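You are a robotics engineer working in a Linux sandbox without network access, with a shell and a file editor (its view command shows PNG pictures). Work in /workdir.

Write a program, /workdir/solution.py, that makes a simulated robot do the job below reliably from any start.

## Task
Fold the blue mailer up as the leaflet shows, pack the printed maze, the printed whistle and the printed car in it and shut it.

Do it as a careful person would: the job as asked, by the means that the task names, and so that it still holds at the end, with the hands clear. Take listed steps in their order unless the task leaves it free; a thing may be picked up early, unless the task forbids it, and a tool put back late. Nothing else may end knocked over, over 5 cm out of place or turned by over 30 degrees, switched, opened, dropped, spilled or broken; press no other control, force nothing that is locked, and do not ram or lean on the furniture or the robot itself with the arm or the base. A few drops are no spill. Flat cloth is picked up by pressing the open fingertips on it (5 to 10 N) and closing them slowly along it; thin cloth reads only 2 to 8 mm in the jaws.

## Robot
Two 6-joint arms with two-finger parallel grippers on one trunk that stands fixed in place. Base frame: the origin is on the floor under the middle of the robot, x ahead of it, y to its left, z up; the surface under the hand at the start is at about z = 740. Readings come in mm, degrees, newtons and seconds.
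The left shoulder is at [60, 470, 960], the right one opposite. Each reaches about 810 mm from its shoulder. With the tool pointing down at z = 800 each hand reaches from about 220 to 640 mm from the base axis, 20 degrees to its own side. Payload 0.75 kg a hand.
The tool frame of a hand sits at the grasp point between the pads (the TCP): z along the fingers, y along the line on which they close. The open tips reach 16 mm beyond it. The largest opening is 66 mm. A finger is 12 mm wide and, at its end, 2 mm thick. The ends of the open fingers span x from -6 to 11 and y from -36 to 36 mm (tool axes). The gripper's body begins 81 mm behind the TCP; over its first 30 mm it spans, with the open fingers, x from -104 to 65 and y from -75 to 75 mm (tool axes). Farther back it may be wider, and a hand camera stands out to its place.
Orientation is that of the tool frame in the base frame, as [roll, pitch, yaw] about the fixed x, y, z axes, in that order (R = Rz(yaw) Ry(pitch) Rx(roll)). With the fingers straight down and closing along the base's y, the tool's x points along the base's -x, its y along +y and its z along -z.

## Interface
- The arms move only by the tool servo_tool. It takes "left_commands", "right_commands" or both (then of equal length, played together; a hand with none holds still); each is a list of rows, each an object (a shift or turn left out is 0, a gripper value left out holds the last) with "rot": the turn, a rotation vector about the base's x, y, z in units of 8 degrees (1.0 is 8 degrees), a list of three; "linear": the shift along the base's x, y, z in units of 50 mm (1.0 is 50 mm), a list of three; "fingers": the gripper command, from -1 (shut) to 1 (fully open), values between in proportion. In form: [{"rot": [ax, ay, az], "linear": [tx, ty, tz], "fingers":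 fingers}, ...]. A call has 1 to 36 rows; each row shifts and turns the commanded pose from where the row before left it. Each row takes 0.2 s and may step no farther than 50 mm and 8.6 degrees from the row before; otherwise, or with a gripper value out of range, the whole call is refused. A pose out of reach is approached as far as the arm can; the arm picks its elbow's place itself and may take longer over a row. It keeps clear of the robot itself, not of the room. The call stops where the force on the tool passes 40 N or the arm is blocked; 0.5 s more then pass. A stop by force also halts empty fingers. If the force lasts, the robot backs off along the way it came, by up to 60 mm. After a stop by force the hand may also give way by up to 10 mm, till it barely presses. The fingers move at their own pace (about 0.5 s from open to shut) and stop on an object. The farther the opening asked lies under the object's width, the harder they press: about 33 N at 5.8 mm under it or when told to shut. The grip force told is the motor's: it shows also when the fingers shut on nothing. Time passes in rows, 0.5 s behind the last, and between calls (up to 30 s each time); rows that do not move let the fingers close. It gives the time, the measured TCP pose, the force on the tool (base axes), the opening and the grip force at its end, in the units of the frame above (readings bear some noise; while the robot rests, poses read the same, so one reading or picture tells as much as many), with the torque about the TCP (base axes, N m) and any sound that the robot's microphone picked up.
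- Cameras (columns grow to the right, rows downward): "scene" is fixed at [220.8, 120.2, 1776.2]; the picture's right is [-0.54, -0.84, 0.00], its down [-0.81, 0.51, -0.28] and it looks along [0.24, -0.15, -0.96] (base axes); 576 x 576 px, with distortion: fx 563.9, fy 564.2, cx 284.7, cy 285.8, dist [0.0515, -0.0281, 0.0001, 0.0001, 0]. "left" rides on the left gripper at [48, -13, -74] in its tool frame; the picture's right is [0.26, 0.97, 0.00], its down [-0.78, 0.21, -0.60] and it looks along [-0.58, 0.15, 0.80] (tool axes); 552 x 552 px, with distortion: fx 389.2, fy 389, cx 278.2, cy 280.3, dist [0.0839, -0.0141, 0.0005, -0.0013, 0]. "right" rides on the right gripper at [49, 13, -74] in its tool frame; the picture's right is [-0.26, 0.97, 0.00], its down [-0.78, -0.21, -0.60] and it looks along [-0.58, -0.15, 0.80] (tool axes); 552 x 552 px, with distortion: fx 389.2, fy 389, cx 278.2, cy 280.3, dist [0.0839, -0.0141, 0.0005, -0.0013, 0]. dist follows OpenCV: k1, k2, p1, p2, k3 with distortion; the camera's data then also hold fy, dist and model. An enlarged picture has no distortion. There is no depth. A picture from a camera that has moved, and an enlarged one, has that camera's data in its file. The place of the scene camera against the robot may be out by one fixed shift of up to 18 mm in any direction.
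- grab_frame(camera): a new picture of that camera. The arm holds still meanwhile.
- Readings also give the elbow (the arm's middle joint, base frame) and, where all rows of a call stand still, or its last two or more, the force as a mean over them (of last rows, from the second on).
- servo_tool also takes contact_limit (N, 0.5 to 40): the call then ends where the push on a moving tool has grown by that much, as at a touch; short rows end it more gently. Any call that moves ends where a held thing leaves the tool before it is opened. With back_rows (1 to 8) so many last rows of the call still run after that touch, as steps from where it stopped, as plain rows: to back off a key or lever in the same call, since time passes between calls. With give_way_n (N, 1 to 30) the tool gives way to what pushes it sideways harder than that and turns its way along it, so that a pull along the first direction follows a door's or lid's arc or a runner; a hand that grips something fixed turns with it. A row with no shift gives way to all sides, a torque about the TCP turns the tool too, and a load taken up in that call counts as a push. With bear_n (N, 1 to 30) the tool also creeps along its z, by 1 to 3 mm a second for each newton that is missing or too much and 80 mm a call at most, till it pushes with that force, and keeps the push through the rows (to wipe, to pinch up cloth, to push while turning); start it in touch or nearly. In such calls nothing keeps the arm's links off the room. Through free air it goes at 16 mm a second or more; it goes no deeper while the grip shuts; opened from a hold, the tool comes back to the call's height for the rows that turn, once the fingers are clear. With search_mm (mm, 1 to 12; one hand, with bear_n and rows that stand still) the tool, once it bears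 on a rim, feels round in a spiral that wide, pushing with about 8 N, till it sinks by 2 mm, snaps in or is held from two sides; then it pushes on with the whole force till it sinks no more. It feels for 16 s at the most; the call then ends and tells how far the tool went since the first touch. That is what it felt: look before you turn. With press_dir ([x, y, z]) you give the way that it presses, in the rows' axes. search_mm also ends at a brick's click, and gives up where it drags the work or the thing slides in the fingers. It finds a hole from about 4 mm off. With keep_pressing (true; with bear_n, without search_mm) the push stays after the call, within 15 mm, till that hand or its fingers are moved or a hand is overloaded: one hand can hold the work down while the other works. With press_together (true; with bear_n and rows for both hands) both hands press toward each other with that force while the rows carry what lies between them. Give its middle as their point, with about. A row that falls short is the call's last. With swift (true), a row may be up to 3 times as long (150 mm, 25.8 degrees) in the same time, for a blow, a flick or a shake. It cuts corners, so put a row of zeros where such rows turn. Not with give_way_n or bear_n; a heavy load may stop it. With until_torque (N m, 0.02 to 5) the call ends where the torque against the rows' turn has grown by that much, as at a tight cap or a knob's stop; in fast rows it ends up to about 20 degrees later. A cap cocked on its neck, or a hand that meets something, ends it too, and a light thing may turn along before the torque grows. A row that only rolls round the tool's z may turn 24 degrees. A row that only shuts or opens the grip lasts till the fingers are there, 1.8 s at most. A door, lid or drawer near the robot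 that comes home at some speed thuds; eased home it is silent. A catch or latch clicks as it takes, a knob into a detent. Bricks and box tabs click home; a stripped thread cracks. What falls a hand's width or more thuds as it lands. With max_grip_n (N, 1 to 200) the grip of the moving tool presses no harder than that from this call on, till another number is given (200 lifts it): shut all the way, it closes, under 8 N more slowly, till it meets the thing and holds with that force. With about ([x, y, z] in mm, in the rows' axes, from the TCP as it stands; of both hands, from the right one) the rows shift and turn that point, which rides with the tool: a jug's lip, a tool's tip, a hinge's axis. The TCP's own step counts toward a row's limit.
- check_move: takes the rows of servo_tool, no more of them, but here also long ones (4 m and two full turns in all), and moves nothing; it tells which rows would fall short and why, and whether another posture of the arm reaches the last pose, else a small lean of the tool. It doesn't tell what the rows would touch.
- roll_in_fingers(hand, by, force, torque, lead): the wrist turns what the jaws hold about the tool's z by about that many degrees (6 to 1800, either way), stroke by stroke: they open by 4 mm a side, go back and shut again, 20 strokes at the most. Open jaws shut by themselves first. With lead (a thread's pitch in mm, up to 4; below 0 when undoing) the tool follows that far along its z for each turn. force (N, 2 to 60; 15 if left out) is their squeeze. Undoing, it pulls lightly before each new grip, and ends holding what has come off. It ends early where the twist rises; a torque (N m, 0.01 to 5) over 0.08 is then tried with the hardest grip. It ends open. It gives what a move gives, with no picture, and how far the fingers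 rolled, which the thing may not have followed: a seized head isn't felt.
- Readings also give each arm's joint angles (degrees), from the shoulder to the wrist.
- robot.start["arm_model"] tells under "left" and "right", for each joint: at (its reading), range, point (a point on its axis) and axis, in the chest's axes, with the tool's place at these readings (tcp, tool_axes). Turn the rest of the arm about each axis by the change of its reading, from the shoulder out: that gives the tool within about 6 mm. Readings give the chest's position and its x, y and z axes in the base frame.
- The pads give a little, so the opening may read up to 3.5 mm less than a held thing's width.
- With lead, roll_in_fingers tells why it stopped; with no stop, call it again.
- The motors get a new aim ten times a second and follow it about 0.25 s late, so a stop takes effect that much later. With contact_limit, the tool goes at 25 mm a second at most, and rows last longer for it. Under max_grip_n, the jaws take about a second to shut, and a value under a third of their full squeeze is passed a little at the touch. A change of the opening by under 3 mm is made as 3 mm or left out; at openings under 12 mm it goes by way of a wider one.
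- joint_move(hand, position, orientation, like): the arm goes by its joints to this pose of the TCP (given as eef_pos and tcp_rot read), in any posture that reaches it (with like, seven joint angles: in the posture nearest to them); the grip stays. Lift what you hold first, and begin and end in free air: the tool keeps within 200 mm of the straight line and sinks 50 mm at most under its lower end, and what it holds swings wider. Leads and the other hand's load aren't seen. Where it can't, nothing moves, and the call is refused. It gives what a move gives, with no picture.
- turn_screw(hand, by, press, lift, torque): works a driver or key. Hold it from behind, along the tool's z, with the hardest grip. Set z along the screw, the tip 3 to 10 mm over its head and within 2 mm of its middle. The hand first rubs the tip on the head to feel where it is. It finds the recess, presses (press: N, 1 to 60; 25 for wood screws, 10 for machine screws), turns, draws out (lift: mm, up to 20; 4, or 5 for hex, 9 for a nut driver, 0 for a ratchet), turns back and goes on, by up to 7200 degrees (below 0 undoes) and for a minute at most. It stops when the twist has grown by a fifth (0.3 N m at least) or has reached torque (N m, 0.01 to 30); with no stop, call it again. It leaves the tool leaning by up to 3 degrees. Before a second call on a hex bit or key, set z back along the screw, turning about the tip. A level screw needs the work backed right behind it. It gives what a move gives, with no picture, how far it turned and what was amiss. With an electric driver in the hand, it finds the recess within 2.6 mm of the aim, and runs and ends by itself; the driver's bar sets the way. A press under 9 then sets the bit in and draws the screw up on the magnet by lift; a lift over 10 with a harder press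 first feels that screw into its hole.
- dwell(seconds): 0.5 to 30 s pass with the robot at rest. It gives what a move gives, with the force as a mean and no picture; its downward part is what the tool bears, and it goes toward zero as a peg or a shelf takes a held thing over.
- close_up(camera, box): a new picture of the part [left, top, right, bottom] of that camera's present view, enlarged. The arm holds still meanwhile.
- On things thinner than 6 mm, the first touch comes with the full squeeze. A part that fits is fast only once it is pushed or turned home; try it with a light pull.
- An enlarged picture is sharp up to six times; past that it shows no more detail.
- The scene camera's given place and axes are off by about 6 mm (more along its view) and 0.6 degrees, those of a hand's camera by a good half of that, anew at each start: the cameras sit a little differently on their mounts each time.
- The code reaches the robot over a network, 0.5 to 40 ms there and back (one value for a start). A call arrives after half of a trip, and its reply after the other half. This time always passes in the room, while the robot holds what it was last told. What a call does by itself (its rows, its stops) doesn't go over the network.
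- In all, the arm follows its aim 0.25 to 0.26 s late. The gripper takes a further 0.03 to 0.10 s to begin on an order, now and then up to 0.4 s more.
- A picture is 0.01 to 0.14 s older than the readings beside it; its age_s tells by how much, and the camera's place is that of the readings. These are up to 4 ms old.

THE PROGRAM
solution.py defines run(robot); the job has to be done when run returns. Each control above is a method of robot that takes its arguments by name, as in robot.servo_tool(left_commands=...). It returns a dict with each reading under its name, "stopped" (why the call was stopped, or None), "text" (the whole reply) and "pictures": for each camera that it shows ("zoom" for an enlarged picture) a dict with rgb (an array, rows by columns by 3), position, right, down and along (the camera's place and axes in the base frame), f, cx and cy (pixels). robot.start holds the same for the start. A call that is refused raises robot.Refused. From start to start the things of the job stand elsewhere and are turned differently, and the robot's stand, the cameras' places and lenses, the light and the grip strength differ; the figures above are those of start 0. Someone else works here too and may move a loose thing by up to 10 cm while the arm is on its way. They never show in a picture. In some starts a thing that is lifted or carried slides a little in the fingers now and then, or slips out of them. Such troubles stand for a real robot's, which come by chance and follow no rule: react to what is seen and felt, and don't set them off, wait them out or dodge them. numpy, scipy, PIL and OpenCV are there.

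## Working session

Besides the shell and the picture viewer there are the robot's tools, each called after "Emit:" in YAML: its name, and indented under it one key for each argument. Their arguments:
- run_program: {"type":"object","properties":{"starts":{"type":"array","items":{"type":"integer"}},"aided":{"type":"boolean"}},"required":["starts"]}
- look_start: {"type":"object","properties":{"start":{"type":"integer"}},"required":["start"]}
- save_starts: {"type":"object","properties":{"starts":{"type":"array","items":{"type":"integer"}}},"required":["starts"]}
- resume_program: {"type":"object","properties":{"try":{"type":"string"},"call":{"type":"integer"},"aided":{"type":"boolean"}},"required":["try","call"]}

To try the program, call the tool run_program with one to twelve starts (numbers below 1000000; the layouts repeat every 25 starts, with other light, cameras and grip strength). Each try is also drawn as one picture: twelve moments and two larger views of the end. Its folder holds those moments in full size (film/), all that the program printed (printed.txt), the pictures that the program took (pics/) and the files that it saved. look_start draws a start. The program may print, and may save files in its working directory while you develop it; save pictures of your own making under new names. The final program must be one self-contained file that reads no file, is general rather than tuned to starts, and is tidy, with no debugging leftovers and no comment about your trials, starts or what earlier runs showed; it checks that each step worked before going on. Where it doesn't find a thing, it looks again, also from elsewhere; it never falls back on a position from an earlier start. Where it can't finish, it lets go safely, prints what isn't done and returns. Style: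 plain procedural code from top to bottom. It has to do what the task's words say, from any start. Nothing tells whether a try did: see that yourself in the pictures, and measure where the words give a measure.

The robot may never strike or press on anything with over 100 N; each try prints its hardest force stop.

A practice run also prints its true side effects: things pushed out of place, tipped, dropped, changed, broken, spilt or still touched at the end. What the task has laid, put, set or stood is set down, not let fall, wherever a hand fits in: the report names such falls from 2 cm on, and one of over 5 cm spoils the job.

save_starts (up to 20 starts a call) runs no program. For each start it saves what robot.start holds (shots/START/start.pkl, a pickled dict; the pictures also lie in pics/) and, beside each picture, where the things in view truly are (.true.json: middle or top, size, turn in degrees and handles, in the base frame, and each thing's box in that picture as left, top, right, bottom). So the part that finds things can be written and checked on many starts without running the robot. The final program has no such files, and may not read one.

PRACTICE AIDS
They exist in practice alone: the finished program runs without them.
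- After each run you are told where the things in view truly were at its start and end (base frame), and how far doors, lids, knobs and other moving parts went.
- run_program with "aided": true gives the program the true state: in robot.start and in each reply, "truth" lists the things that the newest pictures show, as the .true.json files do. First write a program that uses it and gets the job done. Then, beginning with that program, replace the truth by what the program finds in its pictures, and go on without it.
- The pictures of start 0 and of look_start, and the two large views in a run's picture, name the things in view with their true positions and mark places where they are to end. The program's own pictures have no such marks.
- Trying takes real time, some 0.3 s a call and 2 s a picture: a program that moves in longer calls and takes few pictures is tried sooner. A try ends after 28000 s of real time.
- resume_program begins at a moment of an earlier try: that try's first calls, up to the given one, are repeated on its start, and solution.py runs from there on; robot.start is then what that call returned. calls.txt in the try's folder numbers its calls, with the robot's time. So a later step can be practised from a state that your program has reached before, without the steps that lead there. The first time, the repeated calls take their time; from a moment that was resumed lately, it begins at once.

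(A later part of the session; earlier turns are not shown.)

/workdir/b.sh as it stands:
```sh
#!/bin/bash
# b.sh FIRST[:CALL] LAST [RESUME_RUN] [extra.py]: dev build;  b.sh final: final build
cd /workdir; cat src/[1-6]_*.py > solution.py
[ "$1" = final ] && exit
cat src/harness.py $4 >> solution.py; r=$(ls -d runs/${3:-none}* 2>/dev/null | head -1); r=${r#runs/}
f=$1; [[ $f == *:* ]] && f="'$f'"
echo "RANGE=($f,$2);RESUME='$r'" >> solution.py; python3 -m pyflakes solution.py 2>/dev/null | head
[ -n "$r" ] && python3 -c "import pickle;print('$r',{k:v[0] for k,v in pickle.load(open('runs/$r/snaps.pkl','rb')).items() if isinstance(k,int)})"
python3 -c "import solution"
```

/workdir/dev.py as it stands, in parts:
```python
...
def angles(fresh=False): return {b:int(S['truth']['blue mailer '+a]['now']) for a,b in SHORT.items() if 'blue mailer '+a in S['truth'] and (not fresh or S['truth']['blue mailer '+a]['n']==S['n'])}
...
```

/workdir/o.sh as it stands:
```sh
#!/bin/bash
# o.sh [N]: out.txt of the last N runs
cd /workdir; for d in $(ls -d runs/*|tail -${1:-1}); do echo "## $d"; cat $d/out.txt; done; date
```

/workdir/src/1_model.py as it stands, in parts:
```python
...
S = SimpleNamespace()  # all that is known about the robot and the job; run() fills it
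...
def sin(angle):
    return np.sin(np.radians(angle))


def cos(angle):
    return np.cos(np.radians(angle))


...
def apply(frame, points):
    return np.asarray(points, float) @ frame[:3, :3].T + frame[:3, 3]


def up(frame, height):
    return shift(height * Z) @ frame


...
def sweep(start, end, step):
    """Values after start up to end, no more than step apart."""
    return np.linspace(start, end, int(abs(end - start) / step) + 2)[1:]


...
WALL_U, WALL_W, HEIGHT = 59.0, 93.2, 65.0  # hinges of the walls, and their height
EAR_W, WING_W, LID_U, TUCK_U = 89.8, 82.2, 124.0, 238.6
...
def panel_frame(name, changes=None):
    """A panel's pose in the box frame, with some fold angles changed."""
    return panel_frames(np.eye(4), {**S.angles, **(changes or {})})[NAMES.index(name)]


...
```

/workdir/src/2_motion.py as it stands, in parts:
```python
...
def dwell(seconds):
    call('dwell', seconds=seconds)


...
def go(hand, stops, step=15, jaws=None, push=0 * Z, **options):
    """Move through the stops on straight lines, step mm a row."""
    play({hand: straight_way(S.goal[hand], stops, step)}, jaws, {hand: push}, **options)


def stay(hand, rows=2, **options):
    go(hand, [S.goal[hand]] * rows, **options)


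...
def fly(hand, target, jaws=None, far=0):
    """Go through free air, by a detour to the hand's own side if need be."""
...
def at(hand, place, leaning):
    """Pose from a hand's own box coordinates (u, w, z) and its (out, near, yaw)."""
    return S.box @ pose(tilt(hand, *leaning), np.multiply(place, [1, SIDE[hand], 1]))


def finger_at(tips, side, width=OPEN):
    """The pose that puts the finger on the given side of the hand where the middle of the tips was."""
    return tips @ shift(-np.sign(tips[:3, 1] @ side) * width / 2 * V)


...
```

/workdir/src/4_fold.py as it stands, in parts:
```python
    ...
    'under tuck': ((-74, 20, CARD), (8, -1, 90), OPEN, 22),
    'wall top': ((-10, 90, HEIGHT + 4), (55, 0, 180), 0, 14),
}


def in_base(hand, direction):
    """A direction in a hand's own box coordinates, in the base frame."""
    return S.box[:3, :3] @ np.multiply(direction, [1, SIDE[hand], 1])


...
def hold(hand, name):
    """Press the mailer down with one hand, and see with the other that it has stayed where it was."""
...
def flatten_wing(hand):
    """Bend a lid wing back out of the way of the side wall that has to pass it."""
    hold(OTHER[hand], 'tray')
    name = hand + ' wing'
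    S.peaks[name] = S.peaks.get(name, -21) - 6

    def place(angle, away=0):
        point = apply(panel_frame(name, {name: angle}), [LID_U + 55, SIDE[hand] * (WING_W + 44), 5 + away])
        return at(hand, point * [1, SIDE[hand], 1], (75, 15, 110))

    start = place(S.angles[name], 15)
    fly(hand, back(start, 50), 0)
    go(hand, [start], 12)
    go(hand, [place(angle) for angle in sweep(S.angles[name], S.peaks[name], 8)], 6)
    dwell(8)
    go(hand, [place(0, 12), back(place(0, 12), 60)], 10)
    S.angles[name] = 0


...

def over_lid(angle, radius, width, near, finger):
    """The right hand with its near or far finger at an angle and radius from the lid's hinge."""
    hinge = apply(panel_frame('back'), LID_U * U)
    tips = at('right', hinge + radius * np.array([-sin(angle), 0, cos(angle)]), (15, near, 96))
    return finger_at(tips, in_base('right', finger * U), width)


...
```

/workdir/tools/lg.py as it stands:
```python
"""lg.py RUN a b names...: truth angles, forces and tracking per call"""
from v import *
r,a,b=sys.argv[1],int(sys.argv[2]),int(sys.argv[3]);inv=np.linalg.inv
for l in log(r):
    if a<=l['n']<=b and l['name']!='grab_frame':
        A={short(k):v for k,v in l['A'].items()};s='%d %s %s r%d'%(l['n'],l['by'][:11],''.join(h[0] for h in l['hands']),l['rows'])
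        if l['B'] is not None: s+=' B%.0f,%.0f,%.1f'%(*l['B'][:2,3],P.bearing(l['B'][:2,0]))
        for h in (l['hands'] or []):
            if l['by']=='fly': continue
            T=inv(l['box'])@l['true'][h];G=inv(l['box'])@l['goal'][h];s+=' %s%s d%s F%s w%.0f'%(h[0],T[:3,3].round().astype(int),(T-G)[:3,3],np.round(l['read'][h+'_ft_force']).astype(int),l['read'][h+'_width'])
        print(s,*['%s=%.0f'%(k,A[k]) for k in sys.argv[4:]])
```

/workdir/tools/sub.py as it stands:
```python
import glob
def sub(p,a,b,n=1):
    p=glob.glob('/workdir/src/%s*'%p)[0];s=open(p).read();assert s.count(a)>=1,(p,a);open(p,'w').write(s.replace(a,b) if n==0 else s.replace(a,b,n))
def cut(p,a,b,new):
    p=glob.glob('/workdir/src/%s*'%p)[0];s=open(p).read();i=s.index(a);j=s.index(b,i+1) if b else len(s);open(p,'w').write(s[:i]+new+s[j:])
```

```bash
cd /workdir/tools && python3 - <<'E'
from sub import *
sub('4',"""    S.peaks[name] = S.peaks.get(name, -21) - 6
""","""    peak = S.peaks['flat wing'] = S.peaks.get('flat wing', -21) - 6
""")
sub('4',"sweep(S.angles[name], S.peaks[name], 8)","sweep(S.angles[name], peak, 8)")
E
cd ..; cat > /tmp/x.py <<'E'
_fw=fold_tuck
def fold_tuck():
    S.peaks.pop('right wing',None);_fw()
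E
./b.sh 11 13 073 /tmp/x.py
```

```text
073_start3 {10: 466, 11: 525}
```

Emit:
resume_program:
  try: "073_start3"
  call: 525
  aided: true

```text
start 3: the program ran to its end; ended at 1439 s after 81 calls; force stops 0; side effects: order box left roll is still touched; picture: runs/074_start3/film.png
truly, at the start (base frame, mm): blue mailer middle [325.0, -43.0, 741.0], turned -85.0 degrees; printed maze middle [397.0, 268.0, 748.0], turned -177.0 degrees; blue mailer inside top [329.0, -43.0, 743.0], turned -85.0 degrees; printed whistle middle [603.0, 107.0, 748.0], turned -79.0 degrees; printed car middle [510.0, 215.0, 749.0], turned -163.0 degrees; blue mailer back wall middle [417.0, -36.0, 741.0], turned to -0.0 degrees (shut 90.0, open 0.0); blue mailer right outer wall middle [336.0, -169.0, 741.0], turned to -0.0 degrees (shut 90.0, open 0.0); blue mailer front wall middle [234.0, -51.0, 741.0], turned to 0.0 degrees (shut 90.0, open 0.0); blue mailer right back ear middle [425.0, -152.0, 741.0], turned to 0.0 degrees (shut 90.0, open 0.0); blue mailer left outer wall middle [315.0, 82.0, 741.0], turned to -0.0 degrees (shut 90.0, open 0.0); blue mailer right wall top middle [339.0, -205.0, 741.0], turned to 0.0 degrees (shut 90.0, open 0.0); blue mailer left back ear middle [406.0, 80.0, 741.0], turned to 0.0 degrees (shut 90.0, open 0.0); blue mailer right front ear middle [245.0, -167.0, 741.0], turned to -0.0 degrees (shut 90.0, open 0.0); blue mailer lid middle [506.0, -29.0, 741.0], turned to -0.0 degrees (shut 90.0, open 0.0); blue mailer left front ear middle [226.0, 65.0, 741.0], turned to -0.0 degrees (shut 90.0, open 0.0); blue mailer right lid wing middle [515.0, -134.0, 741.0], turned to 0.0 degrees (shut 90.0, open 0.0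)
truly, at the end (base frame, mm): blue mailer middle [397.0, -17.0, 741.0], turned -90.0 degrees; printed maze middle [415.0, -18.0, 751.0], turned -180.0 degrees; blue mailer inside top [401.0, -17.0, 743.0], turned -90.0 degrees; printed whistle middle [419.0, 34.0, 751.0], turned -16.0 degrees; printed car middle [415.0, -70.0, 752.0], turned 180.0 degrees; blue mailer left wall top middle [398.0, 72.0, 807.0], turned to 82.0 degrees (shut 90.0, open 0.0); blue mailer left lid wing middle [394.0, 62.0, 820.0], turned to 97.3 degrees (shut 90.0, open 0.0); blue mailer left outer wall middle [398.0, 76.0, 774.0], turned to 90.4 degrees (shut 90.0, open 0.0); blue mailer left inner wall middle [398.0, 69.0, 775.0], turned to 97.3 degrees (shut 90.0, open 0.0); blue mailer left front ear middle [366.0, 73.0, 772.0], turned to 90.2 degrees (shut 90.0, open 0.0); blue mailer lid middle [408.0, -17.0, 839.0], turned to 54.2 degrees (shut 90.0, open 0.0); blue mailer front wall middle [339.0, -17.0, 774.0], turned to 90.6 degrees (shut 90.0, open 0.0); blue mailer tuck flap middle [335.0, -17.0, 860.0], turned to 59.0 degrees (shut 90.0, open 0.0); blue mailer back wall middle [456.0, -17.0, 774.0], turned to 91.0 degrees (shut 90.0, open 0.0); blue mailer right lid wing middle [394.0, -96.0, 820.0], turned to 98.1 degrees (shut 90.0, open 0.0); blue mailer right wall top middle [397.0, -107.0, 807.0], turned to 81.0 degrees (shut 90.0, open 0.0)
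truly, parts that move: blue mailer back wall turns from 90 (shut) to 0 (open) degrees: -0 at the start, -0 to 91.1 on the way, 91 at the end; blue mailer right outer wall turns from 90 (shut) to 0 (open) degrees: -0 at the start, -0 to 89.6 on the way, 89.6 at the end; blue mailer front wall turns from 90 (shut) to 0 (open) degrees: 0 at the start, 0 to 91.2 on the way, 90.6 at the end; blue mailer right back ear turns from 90 (shut) to 0 (open) degrees: 0 at the start, 0 to 89.5 on the way, 89.5 at the end; blue mailer left outer wall turns from 90 (shut) to 0 (open) degrees: -0 at the start, -0 to 90.4 on the way, 90.4 at the end; blue mailer right wall top turns from 90 (shut) to 0 (open) degrees: 0 at the start, 0 to 81 on the way, 81 at the end; blue mailer left back ear turns from 90 (shut) to 0 (open) degrees: 0 at the start, 0 to 89.5 on the way, 89.5 at the end; blue mailer right front ear turns from 90 (shut) to 0 (open) degrees: -0 at the start, -0 to 89.5 on the way, 89.5 at the end
Not done: the lid is not shut
```

```bash
cd /workdir && ./o.sh
```

```text
## runs/074_start3
== step 11 call 525 t 1200 real 30
525 fold_tuck
   535 see 0.81 396,-15,-0.1 e-2,2,0.2 topL=91(81) innerL=90(98) earBL=92(90) topR=83(80) earFR=87(90) earBR=92(90)
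   547 see 0.78 396,-15,0.0 e-1,2,0.3 tuck=62 topL=91(81) innerL=90(98)
547 fold_wing right
    close 551 fold_wing r.cube/wingR=-1
   558 see 0.85 396,-15,-0.1 e-2,1,0.2 topL=91(82) innerL=90(98) wingR=97
558 fold_wing left
   571 see 0.68 395,-17,0.2 e-3,-1,0.5 topL=91(82) innerL=90(98)
    close 575 fold_wing l.cube/wingL=-1
   582 see 0.85 395,-17,-0.1 e-2,-0,0.2 topL=91(82) innerL=90(98) wingL=96(98)
== step 12 call 582 t 1369 real 126
582 close_lid
   594 see 0.80 396,-15,0.0 e-2,2,0.2 topL=91(82) innerL=90(98) earFR=85(90)
    close 597 close_lid r.rail/tuck=-1
   606 see 0.80 395,-15,0.1 e-2,2,0.4 lid=55 tuck=60 outerL=90 topL=91(82) innerL=90(97) earFR=83(90)
GIVEUP the lid is not shut
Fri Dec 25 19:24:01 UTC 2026
```

```bash
cd /workdir && python3 tools/lg.py 074 582 610 wingR wingL tuck lid back front; sed -n 198,260p exp/s4.py; cat runs/061*/out.txt | cut -c1-230 | tail -30
```

```text
583 retreat r r16 B397,-17,-0.3 r[-99 -18 110] d[0.1 0.2 0.4] F[ 6  9 -4] w66 wingR=98 wingL=98 tuck=63 lid=-1 back=89 front=90
584 fly r r17 B398,-17,-0.1 wingR=98 wingL=98 tuck=63 lid=-1 back=89 front=90
585 fly l r6 B398,-17,-0.2 wingR=98 wingL=98 tuck=63 lid=-1 back=89 front=90
586 hold l r1 B398,-17,-0.2 l[ -9  90 149] d[ 1.3 -0.4 -1. ] F[-7  4  3] w0 wingR=98 wingL=98 tuck=63 lid=-1 back=89 front=90
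587 bear_down l r5 B398,-17,-0.1 l[-9 92 79] d[ 1.2  1.9 -1.1] F[-1  1  3] w0 wingR=98 wingL=98 tuck=63 lid=-1 back=89 front=90
588 bear_down l r3 B398,-17,-0.1 l[-6 91 69] d[ 3.7  0.6 -0.5] F[-6  6  5] w0 wingR=98 wingL=98 tuck=63 lid=-1 back=89 front=90
589 bear_down l r2 B398,-17,-0.1 l[-6 90 69] d[ 4.2  0.3 -0.9] F[ 1  0 13] w0 wingR=98 wingL=98 tuck=63 lid=-1 back=89 front=90
590 bear_down l r2 B398,-17,-0.1 l[-6 91 68] d[ 3.9  0.7 -0.4] F[ 0 -1 18] w0 wingR=98 wingL=98 tuck=63 lid=-1 back=89 front=90
591 fly r r11 B398,-17,-0.2 wingR=98 wingL=98 tuck=63 lid=-1 back=89 front=90
593 fly r r12 B398,-17,-0.2 wingR=98 wingL=98 tuck=63 lid=-1 back=89 front=90
595 fly r r19 B398,-17,-0.1 wingR=98 wingL=98 tuck=63 lid=-1 back=89 front=90
596 close_lid r r3 B398,-17,-0.2 r[ 45   3 200] d[0.1 1.1 3. ] F[15 16  5] w44 wingR=98 wingL=98 tuck=67 lid=-0 back=89 front=90
597 close_lid r r36 B397,-17,-0.3 r[-30   6  88] d[-3.5  4.6  4.9] F[-1  2  7] w45 wingR=98 wingL=97 tuck=114 lid=65 back=89 front=90
598 close_lid r r5 B397,-17,-0.3 r[-39   0  85] d[1.5 2.  6.5] F[ 5  9 -1] w66 wingR=98 wingL=97 tuck=94 lid=63 back=89 front=90
599 press_lid r r7 B397,-17,-0.4 r[-48   0  67] d[-0.6  2.5  4.6] F[ -7 -10   6] w66 wingR=98 wingL=97 tuck=61 lid=85 back=89 front=90
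600 press_lid r r2 B397,-17,-0.3 r[-49   0  65] d[-0.9  2.4  2.8] F[-4 -4  9] w66 wingR=98 wingL=97 tuck=55 lid=86 back=89 front=91
601 press_lid  r0 B397,-17,-0.3 wingR=98 wingL=97 tuck=49 lid=87 back=89 front=91
602 press_lid r r9 B397,-17,-0.3 r[-47  -2 132] d[0.8 0.8 0.5] F[ 0 -2 -5] w66 wingR=98 wingL=97 tuck=58 lid=54 back=91 front=91
603 fly r r19 B398,-17,-0.3 wingR=98 wingL=97 tuck=59 lid=54 back=91 front=91
605 fly r r12 B398,-17,-0.3 wingR=98 wingL=97 tuck=59 lid=54 back=91 front=91
def close(h,s0=25,v=15):
    B=box();s=SIDE[h];A=ang();Bi=np.linalg.inv(B)
    def P(l,t,out=0):
        p=app(Bi@pan('tuck',dict(A,lid=l,tuck=t),B),[238.6+s0,s*v,-2-out])
        return B@hom(orient(s,np.interp(l+t,[60,170],[40,20]),np.interp(l+t,[60,170],[15,50]),-90),p)
    t0=A['tuck'];fly(h,back(P(0,t0,10),30),-1);go1(h,[P(0,t0,3)],step=10)
    W=[(0,t0),(0,95),(15,105),(35,112),(52,113),(70,111)]
    for a,b in zip(W,W[1:]): go1(h,[P(*c) for c in np.linspace(a,b,5)[1:]],step=5);show('close%d,%d'%b,h)
    go1(h,[P(70,111,25)],step=5);show('off',h);zoom(app(B,[0,0,60]),150)
def shut(h):
    B=box();s=SIDE[h];A=ang();Bi=np.linalg.inv(B)
    P=lambda l,out=0:B@hom(orient(s,20,20,-90),app(Bi@pan('lid',dict(A,lid=l),B),[124+90,s*10,-2-out]))
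    go1(h,[up(S['goal'][h],60),P(A['lid'],25)],step=12)
    for l in (80,88): go1(h,[P(c) for c in np.linspace(l-10,l,4)],step=4);show('shut%d'%l,h)
    go1(h,[P(90)]*2,p=[0,0,-6]);show('press',h);wait(20);go1(h,[P(90,60)],step=8);show('off',h)

def hold4(h,force=20):
    P=lambda u,z:at(h,[u,20,z],(8,0,90));fly(h,P(-105,110),1);go1(h,[P(-100,82),P(-76,80),P(-74,14)],step=15);go1(h,[P(-74,4)],step=4);go1(h,[P(-74,4)],p=[0,0,-force]);show('hold',h)
def unhold4(h):
    P=lambda u,z:at(h,[u,20,z],(8,0,90));go1(h,[P(-74,14)],step=5);go1(h,[P(-76,80),P(-100,82),P(-105,110)],step=15);park(h)

def close(h,rho=107,w=44,v=0,out=15):
    B=box();s=SIDE[h];A=ang();Bi=np.linalg.inv(B);H=app(Bi@pan('back',A,B),[124,s*v,0])
    def P(psi,r=rho,w=w,th=None,rear=False):
        R=orient(s,out,np.interp(psi,[21,87],[0,25]) if th is None else th,90);y=R[:,1]*np.sign(R[0,1])
        return B@hom(R,H+r*np.array([-sd(psi),0,cd(psi)])+(-1 if rear else 1)*w/2*y)
    f=w/33-1
    fly(h,up(P(22),65),f);go1(h,[up(P(22),30)],step=12);go1(h,[P(22)],step=5);show('fold',h)
    for a,b in ((22,40),(40,60),(60,75),(75,86)): go1(h,[P(c) for c in np.linspace(a,b,5)[1:]],step=6);show('close%d'%b,h)
    Q=lambda l:P(l-1.5,76,66,np.interp(l,[70,90],[25,10]),True)
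    go1(h,[Q(71)]*3,f=1,step=5);show('open',h)
    for l in (80,88): go1(h,[Q(c) for c in np.linspace(l-8,l,4)],step=4);show('shut%d'%l,h)
    go1(h,[Q(90)]*2,p=[0,0,-6]);show('press',h);wait(20);go1(h,[up(Q(90),70)],step=8);show('off',h)
298 top l e 2,-0,0 F -1,0,19 w0 lid=-1 box=386,-92,742,3,0
301 fold r e -3,5,4 F 1,1,7 w44 lid=1 tuck=110 box=386,-92,741,3,0
302 close40 r e -0,3,5 F 9,10,3 w44 back=91 lid=13 tuck=112
303 close60 r e -1,4,7 F 7,6,4 w45 lid=34
304 close75 r e -3,5,3 F -1,2,8 w45 lid=54
305 close86 r e -5,5,2 F -2,2,7 w45 lid=70 tuck=107
306 open r e 1,3,4 F 7,6,-2 w66 lid=67 tuck=103
307 shut80 r e -2,4,2 F -7,-6,4 w66 lid=78 tuck=99
308 shut88 r e -2,4,1 F -6,-7,3 w66 lid=86 tuck=92
309 press r e -3,2,-2 F -4,-4,5 w66 lid=91 tuck=88
311 off r e -0,2,-1 F -0,1,-6 w66 box=386,-91,741,3,0
316 end l e -1,5,-1 F 4,-1,-1 w0 
```

View /workdir/runs/074_start3/film.png

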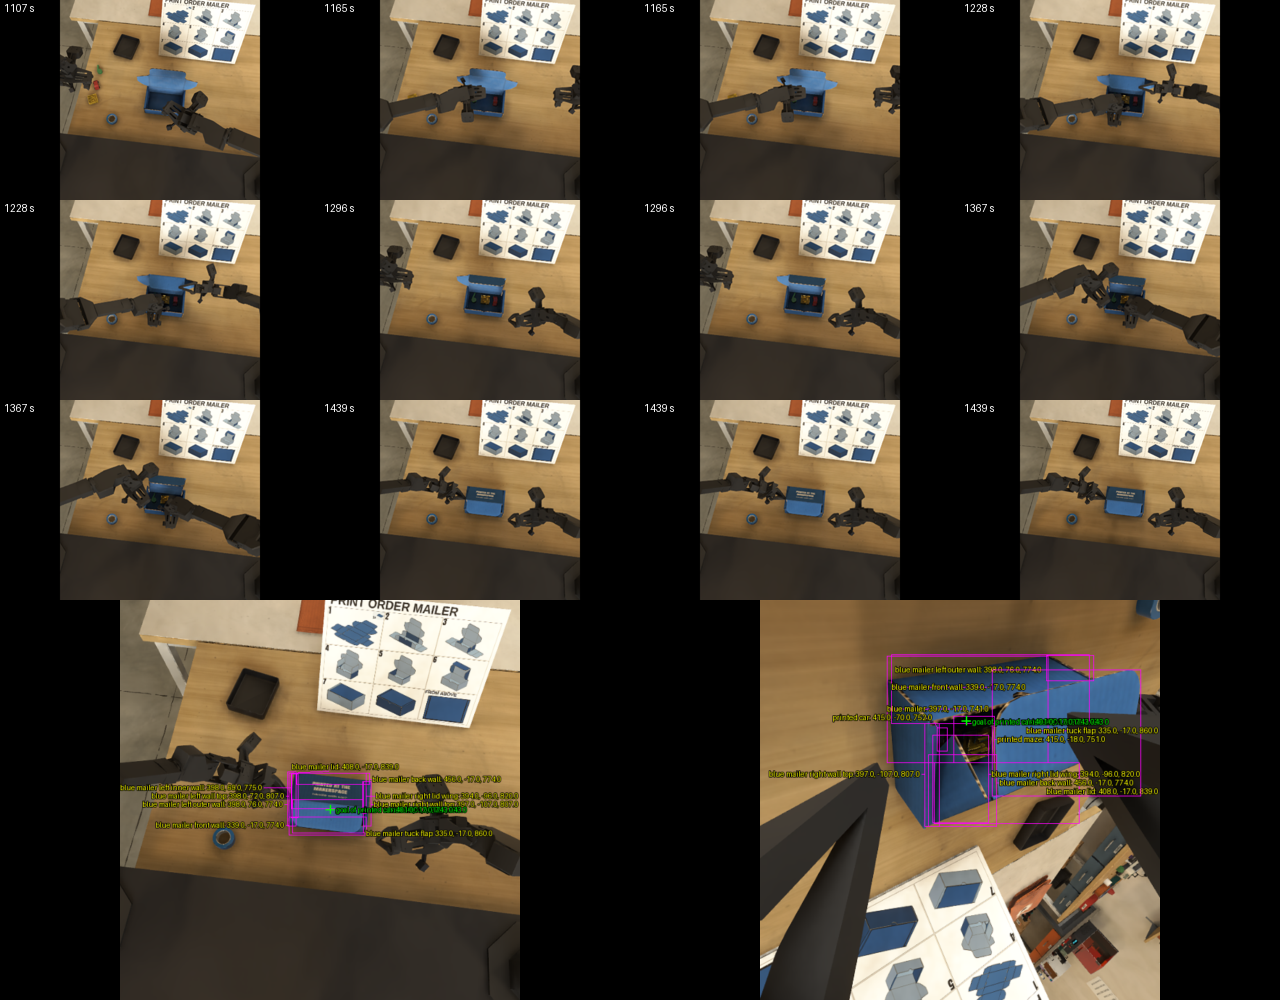

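```bash
cd /workdir/tools && python3 - <<'E'
from sub import *
cut('4',"def over_lid(",None,'''def over_lid(angle, radius, near, finger):
    """The right hand with its near or far finger at an angle and radius from the lid's hinge."""
    hinge = apply(panel_frame('back'), LID_U * U)
    tips = at('right', hinge + radius * np.array([-sin(angle), 0, cos(angle)]), (15, near, 96))
    return finger_at(tips, in_base('right', finger * U), LID_JAWS)


def close_lid():
    """Take the corner of lid and tuck between the fingers, which keeps the tuck bent, and swing it into the box."""
    hold('left', 'wall top')

    def guiding(angle):
        return over_lid(angle, 107, np.interp(angle, [21, 87], [0, 25]), -1)

    start = S.angles['back'] + S.angles['lid'] - 67
    fly('right', up(guiding(start), 65), LID_JAWS)
    go('right', [up(guiding(start), 30)], 12)
    go('right', [guiding(start)] + [guiding(angle) for angle in sweep(start, 86, 4.5)], 5,
       push=in_base('right', (1, 0, -3)))
    press_lid(71)


def pressing_lid(angle):
    return over_lid(angle - 1.5, np.interp(angle, [70, 80, 90], [72, 84, 88]), np.interp(angle, [70, 90], [24, 5]), 1)


def press_lid(start):
    go('right', [pressing_lid(angle) for angle in sweep(start, 90, 3)], 4, push=-3 * Z)
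    stay('right', push=-7 * Z)
    dwell(20)
    go('right', [up(pressing_lid(90), 70)], 8)
    S.angles.update(lid=91, tuck=88)


''')
sub('4',"""    'wall top': ((-10, 90, HEIGHT + 4), (55, 0, 180), 0, 14),
}
""","""    'wall top': ((-10, 90, HEIGHT + 4), (55, 0, 180), 0, 14),
}
LID_JAWS = 44
""")
E
cd ..; ./b.sh 12 13 074
```

```text
074_start3 {11: 525, 12: 582}
```

Emit:
resume_program:
  try: "074_start3"
  call: 582
  aided: true

```text
start 3: the program ran to its end; ended at 1449 s after 29 calls; force stops 0; side effects: none; picture: runs/075_start3/film.png
truly, at the start (base frame, mm): blue mailer middle [325.0, -43.0, 741.0], turned -85.0 degrees; printed maze middle [397.0, 268.0, 748.0], turned -177.0 degrees; blue mailer inside top [329.0, -43.0, 743.0], turned -85.0 degrees; printed whistle middle [603.0, 107.0, 748.0], turned -79.0 degrees; printed car middle [510.0, 215.0, 749.0], turned -163.0 degrees; blue mailer back wall middle [417.0, -36.0, 741.0], turned to -0.0 degrees (shut 90.0, open 0.0); blue mailer right outer wall middle [336.0, -169.0, 741.0], turned to -0.0 degrees (shut 90.0, open 0.0); blue mailer front wall middle [234.0, -51.0, 741.0], turned to 0.0 degrees (shut 90.0, open 0.0); blue mailer right back ear middle [425.0, -152.0, 741.0], turned to 0.0 degrees (shut 90.0, open 0.0); blue mailer left outer wall middle [315.0, 82.0, 741.0], turned to -0.0 degrees (shut 90.0, open 0.0); blue mailer right wall top middle [339.0, -205.0, 741.0], turned to 0.0 degrees (shut 90.0, open 0.0); blue mailer left back ear middle [406.0, 80.0, 741.0], turned to 0.0 degrees (shut 90.0, open 0.0); blue mailer right front ear middle [245.0, -167.0, 741.0], turned to -0.0 degrees (shut 90.0, open 0.0); blue mailer lid middle [506.0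, -29.0, 741.0], turned to -0.0 degrees (shut 90.0, open 0.0); blue mailer left front ear middle [226.0, 65.0, 741.0], turned to -0.0 degrees (shut 90.0, open 0.0); blue mailer right lid wing middle [515.0, -134.0, 741.0], turned to 0.0 degrees (shut 90.0, open 0.0)
truly, at the end (base frame, mm): blue mailer middle [398.0, -18.0, 741.0], turned -91.0 degrees; printed maze middle [415.0, -20.0, 751.0], turned 180.0 degrees; blue mailer inside top [402.0, -18.0, 743.0], turned -91.0 degrees; printed whistle middle [419.0, 33.0, 751.0], turned -16.0 degrees; printed car middle [415.0, -71.0, 752.0], turned 180.0 degrees; transfer tape middle [285.0, 230.0, 750.0], turned -99.0 degrees; blue mailer right wall top middle [397.0, -109.0, 807.0], turned to 80.8 degrees (shut 90.0, open 0.0); blue mailer right outer wall middle [397.0, -112.0, 774.0], turned to 89.6 degrees (shut 90.0, open 0.0); blue mailer right inner wall middle [397.0, -105.0, 776.0], turned to 98.5 degrees (shut 90.0, open 0.0); blue mailer right lid wing middle [398.0, -97.0, 780.0], turned to 98.2 degrees (shut 90.0, open 0.0); blue mailer left wall top middle [399.0, 72.0, 807.0], turned to 82.0 degrees (shut 90.0, open 0.0); blue mailer left outer wall middle [399.0, 75.0, 774.0], turned to 89.6 degrees (shut 90.0, open 0.0); blue mailer left front ear middle [366.0, 72.0, 773.0], turned to 89.5 degrees (shut 90.0, open 0.0); blue mailer left inner wall middle [398.0, 68.0, 775.0], turned to 97.3 degrees (shut 90.0, open 0.0); blue mailer left lid wing middle [399.0, 61.0, 780.0], turned to 97.4 degrees (shut 90.0, open 0.0); blue mailer lid middle [398.0, -18.0, 804.0], turned to 91.3 degrees (shut 90.0, open 0.0)
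truly, parts that move: blue mailer back wall turns from 90 (shut) to 0 (open) degrees: -0 at the start, -0 to 91 on the way, 91 at the end; blue mailer right outer wall turns from 90 (shut) to 0 (open) degrees: -0 at the start, -0 to 89.6 on the way, 89.6 at the end; blue mailer front wall turns from 90 (shut) to 0 (open) degrees: 0 at the start, 0 to 89.7 on the way, 89.4 at the end; blue mailer right back ear turns from 90 (shut) to 0 (open) degrees: 0 at the start, 0 to 0 on the way, 0 at the end; blue mailer left outer wall turns from 90 (shut) to 0 (open) degrees: -0 at the start, -0 to 90.4 on the way, 89.6 at the end; blue mailer right wall top turns from 90 (shut) to 0 (open) degrees: 0 at the start, 0 to 80.8 on the way, 80.8 at the end; blue mailer left back ear turns from 90 (shut) to 0 (open) degrees: 0 at the start, 0 to 0 on the way, 0 at the end; blue mailer right front ear turns from 90 (shut) to 0 (open) degrees: -0 at the start, -0 to 89.5 on the way, 89.5 at the end
ok
```

```bash
cd /workdir && ./o.sh; python3 tools/lg.py "" 595 610 wingR wingL tuck lid back front
```

```text
## runs/075_start3
== step 12 call 582 t 1369 real 79
582 close_lid
   594 see 0.80 396,-15,-0.0 e-2,2,0.2 topL=91(82) innerL=90(98) earBL=92(90) wingL=97 topR=83(81) earFR=86(90) earBR=92(90)
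    close 597 close_lid r.rail/tuck=-1
    598 STOP stopped in row 6 (right hand): the held thing left the tool; the commanded pose is now the measured one ['close_lid', 'press_lid']
   607 see 0.83 396,-16,-0.2 e-2,2,0.1 back=90 lid=97(91) tuck=82(88) outerL=85(90) topL=89(82) innerL=90(97) earFR=84(90)
== step 13 call 611 t 1449 real 122
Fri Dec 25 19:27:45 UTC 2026
595 fly r r19 B398,-17,-0.2 wingR=98 wingL=98 tuck=63 lid=-1 back=89 front=90
596 close_lid r r3 B398,-17,-0.2 r[ 45   4 201] d[0.2 1.8 3.1] F[15 16  4] w44 wingR=98 wingL=98 tuck=68 lid=-0 back=89 front=90
597 close_lid r r36 B398,-17,-0.2 r[-30   3  83] d[-3.4  2.1 -0.8] F[-2  4  8] w45 wingR=98 wingL=97 tuck=114 lid=69 back=89 front=90
598 press_lid r r10 B398,-18,-0.2 r[-40  -3  76] d[ 9.9 -0.6  9.8] F[-1 -2  1] w44 wingR=98 wingL=97 tuck=100 lid=78 back=89 front=90
599 press_lid lr r4 B397,-18,-0.5 l[-6 89 68] d[ 4.   1.1 -0.5] F[-2  1 21] w0 r[-48  -3  65] d[ 1.  -0.8 -1.6] F[-6 -9  2] w44 wingR=98 wingL=97 tuck=90 lid=89 back=89 front=89
600 press_lid r r2 B397,-18,-0.5 r[-49  -3  62] d[ 0.2 -1.1 -4. ] F[-1 -3  5] w44 wingR=98 wingL=97 tuck=88 lid=91 back=89 front=89
601 press_lid  r0 B398,-18,-0.4 wingR=98 wingL=97 tuck=88 lid=91 back=89 front=89
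602 press_lid r r9 B398,-18,-0.4 r[-47  -3 136] d[ 2.2 -1.  -0. ] F[ 0  0 -6] w44 wingR=98 wingL=97 tuck=88 lid=91 back=91 front=89
603 fly r r18 B398,-18,-0.3 wingR=98 wingL=97 tuck=88 lid=91 back=91 front=89
604 jump  r0 B398,-18,-0.3 wingR=98 wingL=97 tuck=88 lid=91 back=91 front=89
606 fly r r12 B398,-18,-0.3 wingR=98 wingL=97 tuck=88 lid=91 back=91 front=89
608 retreat l r13 B398,-18,-0.6 l[ -8  90 151] d[2.4 0.9 0.8] F[ 1  0 -5] w0 wingR=98 wingL=97 tuck=88 lid=91 back=91 front=89
609 fly l r11 B398,-18,-0.6 wingR=98 wingL=97 tuck=88 lid=91 back=91 front=89
610 jump  r0 B398,-18,-0.6 wingR=98 wingL=97 tuck=88 lid=91 back=91 front=89
```

```bash
cd /workdir
./b.sh 0 13
```

```text
(no output)
```

Emit:
run_program:
  starts: [0,1,2,4]
  aided: true

```text
start 0: the program ran to its end; ended at 1283 s after 563 calls; force stops 0; side effects: none; picture: runs/076_start0/film.png
truly, at the start (base frame, mm): blue mailer middle [324.0, -118.0, 741.0], turned -102.0 degrees; printed maze middle [542.0, 275.0, 748.0], turned 166.0 degrees; blue mailer inside top [328.0, -119.0, 743.0], turned -102.0 degrees; printed whistle middle [515.0, 180.0, 748.0], turned -104.0 degrees; printed car middle [430.0, 184.0, 749.0], turned -164.0 degrees; blue mailer left outer wall middle [350.0, 5.0, 741.0], turned to -0.0 degrees (shut 90.0, open 0.0); blue mailer back wall middle [413.0, -137.0, 741.0], turned to -0.0 degrees (shut 90.0, open 0.0); blue mailer left back ear middle [436.0, -24.0, 741.0], turned to 0.0 degrees (shut 90.0, open 0.0); blue mailer front wall middle [234.0, -99.0, 741.0], turned to 0.0 degrees (shut 90.0, open 0.0); blue mailer left wall top middle [358.0, 40.0, 741.0], turned to 0.0 degrees (shut 90.0, open 0.0); blue mailer left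 front ear middle [260.0, 14.0, 741.0], turned to -0.0 degrees (shut 90.0, open 0.0); blue mailer left inner wall middle [365.0, 75.0, 741.0], turned to 0.0 degrees (shut 90.0, open 0.0); blue mailer right outer wall middle [297.0, -241.0, 741.0], turned to -0.0 degrees (shut 90.0, open 0.0); blue mailer lid middle [501.0, -156.0, 741.0], turned to -0.0 degrees (shut 90.0, open 0.0); blue mailer right back ear middle [387.0, -251.0, 741.0], turned to 0.0 degrees (shut 90.0, open 0.0); blue mailer left lid wing middle [524.0, -53.0, 741.0], turned to 0.0 degrees (shut 90.0, open 0.0)
truly, at the end (base frame, mm): blue mailer middle [390.0, -12.0, 741.0], turned -89.0 degrees; printed maze middle [406.0, -11.0, 751.0], turned -179.0 degrees; blue mailer inside top [394.0, -12.0, 743.0], turned -89.0 degrees; printed whistle middle [398.0, 45.0, 751.0], turned 161.0 degrees; printed car middle [407.0, -62.0, 752.0], turned -179.0 degrees; blue mailer lid middle [451.0, -12.0, 864.0], turned to -1.1 degrees (shut 90.0, open 0.0); blue mailer tuck flap middle [454.0, -12.0, 950.0], turned to 0.1 degrees (shut 90.0, open 0.0); blue mailer left lid wing middle [450.0, 94.0, 865.0], turned to 1.0 degrees (shut 90.0, open 0.0); blue mailer left wall top middle [389.0, 78.0, 807.0], turned to 81.2 degrees (shut 90.0, open 0.0); blue mailer left inner wall middle [389.0, 74.0, 776.0], turned to 98.1 degrees (shut 90.0, open 0.0); blue mailer back wall middle [449.0, -12.0, 774.0], turned to 89.4 degrees (shut 90.0, open 0.0); blue mailer front wall middle [330.0, -13.0, 774.0], turned to 89.5 degrees (shut 90.0, open 0.0); blue mailer left outer wall middle [389.0, 81.0, 774.0], turned to 89.6 degrees (shut 90.0, open 0.0); blue mailer left back ear middle [422.0, 78.0, 773.0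], turned to 89.5 degrees (shut 90.0, open 0.0); blue mailer right wall top middle [391.0, -103.0, 807.0], turned to 81.0 degrees (shut 90.0, open 0.0); blue mailer right lid wing middle [454.0, -118.0, 864.0], turned to -3.2 degrees (shut 90.0, open 0.0)
truly, parts that move: blue mailer left outer wall turns from 90 (shut) to 0 (open) degrees: -0 at the start, -0.1 to 90.5 on the way, 89.6 at the end; blue mailer back wall turns from 90 (shut) to 0 (open) degrees: -0 at the start, -0.1 to 139.9 on the way, 89.4 at the end; blue mailer left back ear turns from 90 (shut) to 0 (open) degrees: 0 at the start, -26.1 to 153.2 on the way, 89.5 at the end; blue mailer front wall turns from 90 (shut) to 0 (open) degrees: 0 at the start, 0 to 149 on the way, 89.5 at the end; blue mailer left wall top turns from 90 (shut) to 0 (open) degrees: 0 at the start, -0.3 to 99.4 on the way, 81.2 at the end; blue mailer left front ear turns from 90 (shut) to 0 (open) degrees: -0 at the start, -30.5 to 152.1 on the way, 89.5 at the end; blue mailer left inner wall turns from 90 (shut) to 0 (open) degrees: 0 at the start, 0 to 105.7 on the way, 98.1 at the end; blue mailer right outer wall turns from 90 (shut) to 0 (open) degrees: -0 at the start, -0.1 to 90.4 on the way, 89.6 at the end
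Not done: the maze was not found

start 1: the program ran to its end; ended at 1572 s after 657 calls; force stops 0; side effects: none; picture: runs/076_start1/film.png
truly, at the start (base frame, mm): blue mailer middle [338.0, -37.0, 741.0], turned -125.0 degrees; printed maze middle [400.0, 268.0, 748.0], turned 179.0 degrees; blue mailer inside top [342.0, -39.0, 743.0], turned -125.0 degrees; printed whistle middle [596.0, 57.0, 748.0], turned -87.0 degrees; printed car middle [578.0, 177.0, 749.0], turned -169.0 degrees; blue mailer back wall middle [413.0, -90.0, 741.0], turned to -0.0 degrees (shut 90.0, open 0.0); blue mailer right back ear middle [344.0, -184.0, 741.0], turned to 0.0 degrees (shut 90.0, open 0.0); blue mailer right outer wall middle [265.0, -139.0, 741.0], turned to -0.0 degrees (shut 90.0, open 0.0); transfer tape middle [285.0, 230.0, 750.0], turned -99.0 degrees; blue mailer left inner wall middle [453.0, 124.0, 741.0], turned to 0.0 degrees (shut 90.0, open 0.0); blue mailer right wall top middle [244.0, -168.0, 741.0], turned to 0.0 degrees (shut 90.0, open 0.0); blue mailer left wall top middle [432.0, 95.0, 741.0], turned to 0.0 degrees (shut 90.0, open 0.0); blue mailer front wall middle [264.0, 16.0, 741.0], turned to 0.0 degrees (shut 90.0, open 0.0); blue mailer right front ear middle [198.0, -79.0, 741.0], turned to -0.0 degrees (shut 90.0, open 0.0); blue mailer right inner wall middle [224.0, -197.0, 741.0], turned to 0.0 degrees (shut 90.0, open 0.0); blue mailer right lid wing middle [425.0, -229.0, 741.0], turned to 0.0 degrees (shut 90.0, open 0.0)
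truly, at the end (base frame, mm): blue mailer middle [393.0, -16.0, 741.0], turned -90.0 degrees; printed maze middle [410.0, -15.0, 751.0], turned -179.0 degrees; blue mailer inside top [397.0, -16.0, 743.0], turned -90.0 degrees; printed whistle middle [405.0, 44.0, 751.0], turned 161.0 degrees; printed car middle [408.0, -67.0, 752.0], turned -180.0 degrees; transfer tape middle [285.0, 230.0, 750.0], turned -99.0 degrees; blue mailer right wall top middle [393.0, -106.0, 807.0], turned to 80.9 degrees (shut 90.0, open 0.0); blue mailer right outer wall middle [393.0, -109.0, 774.0], turned to 89.6 degrees (shut 90.0, open 0.0); blue mailer right front ear middle [360.0, -106.0, 773.0], turned to 89.5 degrees (shut 90.0, open 0.0); blue mailer right inner wall middle [393.0, -102.0, 776.0], turned to 98.4 degrees (shut 90.0, open 0.0); blue mailer right lid wing middle [394.0, -94.0, 780.0], turned to 98.3 degrees (shut 90.0, open 0.0); blue mailer right back ear middle [425.0, -106.0, 772.0], turned to 89.5 degrees (shut 90.0, open 0.0); blue mailer left wall top middle [394.0, 74.0, 807.0], turned to 81.3 degrees (shut 90.0, open 0.0); blue mailer left outer wall middle [394.0, 78.0, 774.0], turned to 89.6 degrees (shut 90.0, open 0.0); blue mailer left inner wall middle [394.0, 71.0, 776.0], turned to 98.0 degrees (shut 90.0, open 0.0); blue mailer left lid wing middle [395.0, 63.0, 780.0], turned to 96.7 degrees (shut 90.0, open 0.0)
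truly, parts that move: blue mailer back wall turns from 90 (shut) to 0 (open) degrees: -0 at the start, -0.1 to 139.3 on the way, 90.8 at the end; blue mailer right back ear turns from 90 (shut) to 0 (open) degrees: 0 at the start, -21.9 to 152.3 on the way, 89.5 at the end; blue mailer right outer wall turns from 90 (shut) to 0 (open) degrees: -0 at the start, -0.1 to 90.4 on the way, 89.6 at the end; blue mailer left inner wall turns from 90 (shut) to 0 (open) degrees: 0 at the start, 0 to 109.5 on the way, 98 at the end; blue mailer right wall top turns from 90 (shut) to 0 (open) degrees: 0 at the start, 0 to 99.5 on the way, 80.9 at the end; blue mailer left wall top turns from 90 (shut) to 0 (open) degrees: 0 at the start, -0.4 to 99.2 on the way, 81.3 at the end; blue mailer front wall turns from 90 (shut) to 0 (open) degrees: 0 at the start, 0 to 148.4 on the way, 89.4 at the end; blue mailer right front ear turns from 90 (shut) to 0 (open) degrees: -0 at the start, -27.9 to 150 on the way, 89.5 at the end
ok

start 2: the program ran to its end; ended at 1448 s after 596 calls; force stops 0; side effects: none; picture: runs/076_start2/film.png
truly, at the start (base frame, mm): blue mailer middle [330.0, -95.0, 741.0], turned -97.0 degrees; printed maze middle [400.0, 212.0, 748.0], turned 160.0 degrees; blue mailer inside top [334.0, -95.0, 743.0], turned -97.0 degrees; printed whistle middle [474.0, 158.0, 748.0], turned -100.0 degrees; printed car middle [537.0, 217.0, 749.0], turned -147.0 degrees; transfer tape middle [285.0, 230.0, 750.0], turned -99.0 degrees; blue mailer back wall middle [421.0, -105.0, 741.0], turned to -0.0 degrees (shut 90.0, open 0.0); blue mailer left inner wall middle [353.0, 101.0, 741.0], turned to 0.0 degrees (shut 90.0, open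 0.0); blue mailer front wall middle [240.0, -84.0, 741.0], turned to 0.0 degrees (shut 90.0, open 0.0); blue mailer left outer wall middle [345.0, 31.0, 741.0], turned to -0.0 degrees (shut 90.0, open 0.0); blue mailer left wall top middle [349.0, 66.0, 741.0], turned to 0.0 degrees (shut 90.0, open 0.0); blue mailer left back ear middle [433.0, 11.0, 741.0], turned to 0.0 degrees (shut 90.0, open 0.0); blue mailer right outer wall middle [316.0, -220.0, 741.0], turned to -0.0 degrees (shut 90.0, open 0.0); blue mailer right back ear middle [407.0, -220.0, 741.0], turned to 0.0 degrees (shut 90.0, open 0.0); blue mailer left front ear middle [254.0, 31.0, 741.0], turned to -0.0 degrees (shut 90.0, open 0.0); blue mailer right front ear middle [228.0, -200.0, 741.0], turned to -0.0 degrees (shut 90.0, open 0.0)
truly, at the end (base frame, mm): blue mailer middle [394.0, -15.0, 741.0], turned -89.0 degrees; printed maze middle [409.0, -17.0, 751.0], turned 92.0 degrees; blue mailer inside top [398.0, -15.0, 743.0], turned -89.0 degrees; printed whistle middle [402.0, 46.0, 751.0], turned 163.0 degrees; printed car middle [409.0, -66.0, 752.0], turned -178.0 degrees; transfer tape middle [285.0, 230.0, 750.0], turned -99.0 degrees; blue mailer right wall top middle [395.0, -105.0, 807.0], turned to 81.5 degrees (shut 90.0, open 0.0); blue mailer right outer wall middle [395.0, -108.0, 774.0], turned to 89.6 degrees (shut 90.0, open 0.0); blue mailer right inner wall middle [395.0, -101.0, 776.0], turned to 97.8 degrees (shut 90.0, open 0.0); blue mailer right lid wing middle [396.0, -95.0, 780.0], turned to 93.5 degrees (shut 90.0, open 0.0); blue mailer left wall top middle [392.0, 75.0, 807.0], turned to 82.3 degrees (shut 90.0, open 0.0); blue mailer left outer wall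 middle [392.0, 79.0, 774.0], turned to 89.6 degrees (shut 90.0, open 0.0); blue mailer left front ear middle [359.0, 75.0, 773.0], turned to 89.5 degrees (shut 90.0, open 0.0); blue mailer left inner wall middle [392.0, 71.0, 775.0], turned to 97.0 degrees (shut 90.0, open 0.0); blue mailer left lid wing middle [394.0, 65.0, 780.0], turned to 95.1 degrees (shut 90.0, open 0.0); blue mailer lid middle [394.0, -15.0, 804.0], turned to 91.5 degrees (shut 90.0, open 0.0)
truly, parts that move: blue mailer back wall turns from 90 (shut) to 0 (open) degrees: -0 at the start, -0.1 to 139.5 on the way, 90.8 at the end; blue mailer left inner wall turns from 90 (shut) to 0 (open) degrees: 0 at the start, 0 to 109.6 on the way, 97 at the end; blue mailer front wall turns from 90 (shut) to 0 (open) degrees: 0 at the start, 0 to 148.7 on the way, 89.4 at the end; blue mailer left outer wall turns from 90 (shut) to 0 (open) degrees: -0 at the start, -0.2 to 90.4 on the way, 89.6 at the end; blue mailer left wall top turns from 90 (shut) to 0 (open) degrees: 0 at the start, -0.3 to 99.5 on the way, 82.3 at the end; blue mailer left back ear turns from 90 (shut) to 0 (open) degrees: 0 at the start, -23.6 to 151.6 on the way, 89.5 at the end; blue mailer right outer wall turns from 90 (shut) to 0 (open) degrees: -0 at the start, -0 to 90.4 on the way, 89.6 at the end; blue mailer right back ear turns from 90 (shut) to 0 (open) degrees: 0 at the start, -23.6 to 150.5 on the way, 89.5 at the end
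ok

start 4: the program ran to its end; ended at 1451 s after 602 calls; force stops 0; side effects: none; picture: runs/076_start4/film.png
truly, at the start (base frame, mm): blue mailer middle [308.0, -42.0, 741.0], turned -128.0 degrees; printed maze middle [358.0, 247.0, 748.0], turned 174.0 degrees; blue mailer inside top [311.0, -44.0, 743.0], turned -128.0 degrees; printed whistle middle [574.0, 185.0, 748.0], turned -88.0 degrees; printed car middle [487.0, 267.0, 749.0], turned 172.0 degrees; blue mailer back wall middle [380.0, -98.0, 741.0], turned to -0.0 degrees (shut 90.0, open 0.0); blue mailer left outer wall middle [386.0, 57.0, 741.0], turned to -0.0 degrees (shut 90.0, open 0.0); blue mailer left back ear middle [451.0, -6.0, 741.0], turned to 0.0 degrees (shut 90.0, open 0.0); blue mailer front wall middle [237.0, 15.0, 741.0], turned to 0.0 degrees (shut 90.0, open 0.0); blue mailer left wall top middle [408.0, 85.0, 741.0], turned to 0.0 degrees (shut 90.0, open 0.0); blue mailer right back ear middle [307.0, -189.0, 741.0], turned to 0.0 degrees (shut 90.0, open 0.0); blue mailer right outer wall middle [230.0, -141.0, 741.0], turned to -0.0 degrees (shut 90.0, open 0.0); blue mailer left front ear middle [309.0, 105.0, 741.0], turned to -0.0 degrees (shut 90.0, open 0.0); blue mailer lid middle [451.0, -154.0, 741.0], turned to -0.0 degrees (shut 90.0, open 0.0); transfer tape middle [285.0, 330.0, 750.0], turned -99.0 degrees; blue mailer left lid wing middle [517.0, -71.0, 741.0], turned to 0.0 degrees (shut 90.0, open 0.0)
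truly, at the end (base frame, mm): blue mailer middle [391.0, -26.0, 741.0], turned -92.0 degrees; printed maze middle [408.0, -24.0, 751.0], turned 180.0 degrees; blue mailer inside top [395.0, -26.0, 743.0], turned -92.0 degrees; printed whistle middle [413.0, 26.0, 751.0], turned -17.0 degrees; printed car middle [410.0, -80.0, 752.0], turned 179.0 degrees; transfer tape middle [285.0, 330.0, 750.0], turned -99.0 degrees; blue mailer right wall top middle [388.0, -116.0, 807.0], turned to 81.2 degrees (shut 90.0, open 0.0); blue mailer right outer wall middle [388.0, -120.0, 774.0], turned to 89.6 degrees (shut 90.0, open 0.0); blue mailer right inner wall middle [388.0, -113.0, 776.0], turned to 98.1 degrees (shut 90.0, open 0.0); blue mailer right lid wing middle [389.0, -106.0, 780.0], turned to 95.0 degrees (shut 90.0, open 0.0); blue mailer left wall top middle [395.0, 64.0, 807.0], turned to 81.6 degrees (shut 90.0, open 0.0); blue mailer left outer wall middle [395.0, 67.0, 774.0], turned to 89.6 degrees (shut 90.0, open 0.0); blue mailer left front ear middle [362.0, 65.0, 773.0], turned to 89.5 degrees (shut 90.0, open 0.0); blue mailer left inner wall middle [394.0, 60.0, 776.0], turned to 97.7 degrees (shut 90.0, open 0.0); blue mailer left lid wing middle [395.0, 54.0, 780.0], turned to 94.6 degrees (shut 90.0, open 0.0); blue mailer lid middle [392.0, -26.0, 804.0], turned to 91.3 degrees (shut 90.0, open 0.0)
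truly, parts that move: blue mailer back wall turns from 90 (shut) to 0 (open) degrees: -0 at the start, -0.1 to 139.9 on the way, 90.9 at the end; blue mailer left outer wall turns from 90 (shut) to 0 (open) degrees: -0 at the start, -0.2 to 90.4 on the way, 89.6 at the end; blue mailer left back ear turns from 90 (shut) to 0 (open) degrees: 0 at the start, -24.1 to 151.3 on the way, 89.5 at the end; blue mailer front wall turns from 90 (shut) to 0 (open) degrees: 0 at the start, 0 to 148.8 on the way, 89.4 at the end; blue mailer left wall top turns from 90 (shut) to 0 (open) degrees: 0 at the start, -0.4 to 99.4 on the way, 81.6 at the end; blue mailer right back ear turns from 90 (shut) to 0 (open) degrees: 0 at the start, -24.1 to 153.7 on the way, 89.5 at the end; blue mailer right outer wall turns from 90 (shut) to 0 (open) degrees: -0 at the start, -0.1 to 90.4 on the way, 89.6 at the end; blue mailer left front ear turns from 90 (shut) to 0 (open) degrees: -0 at the start, -29.5 to 151.7 on the way, 89.5 at the end
ok
```

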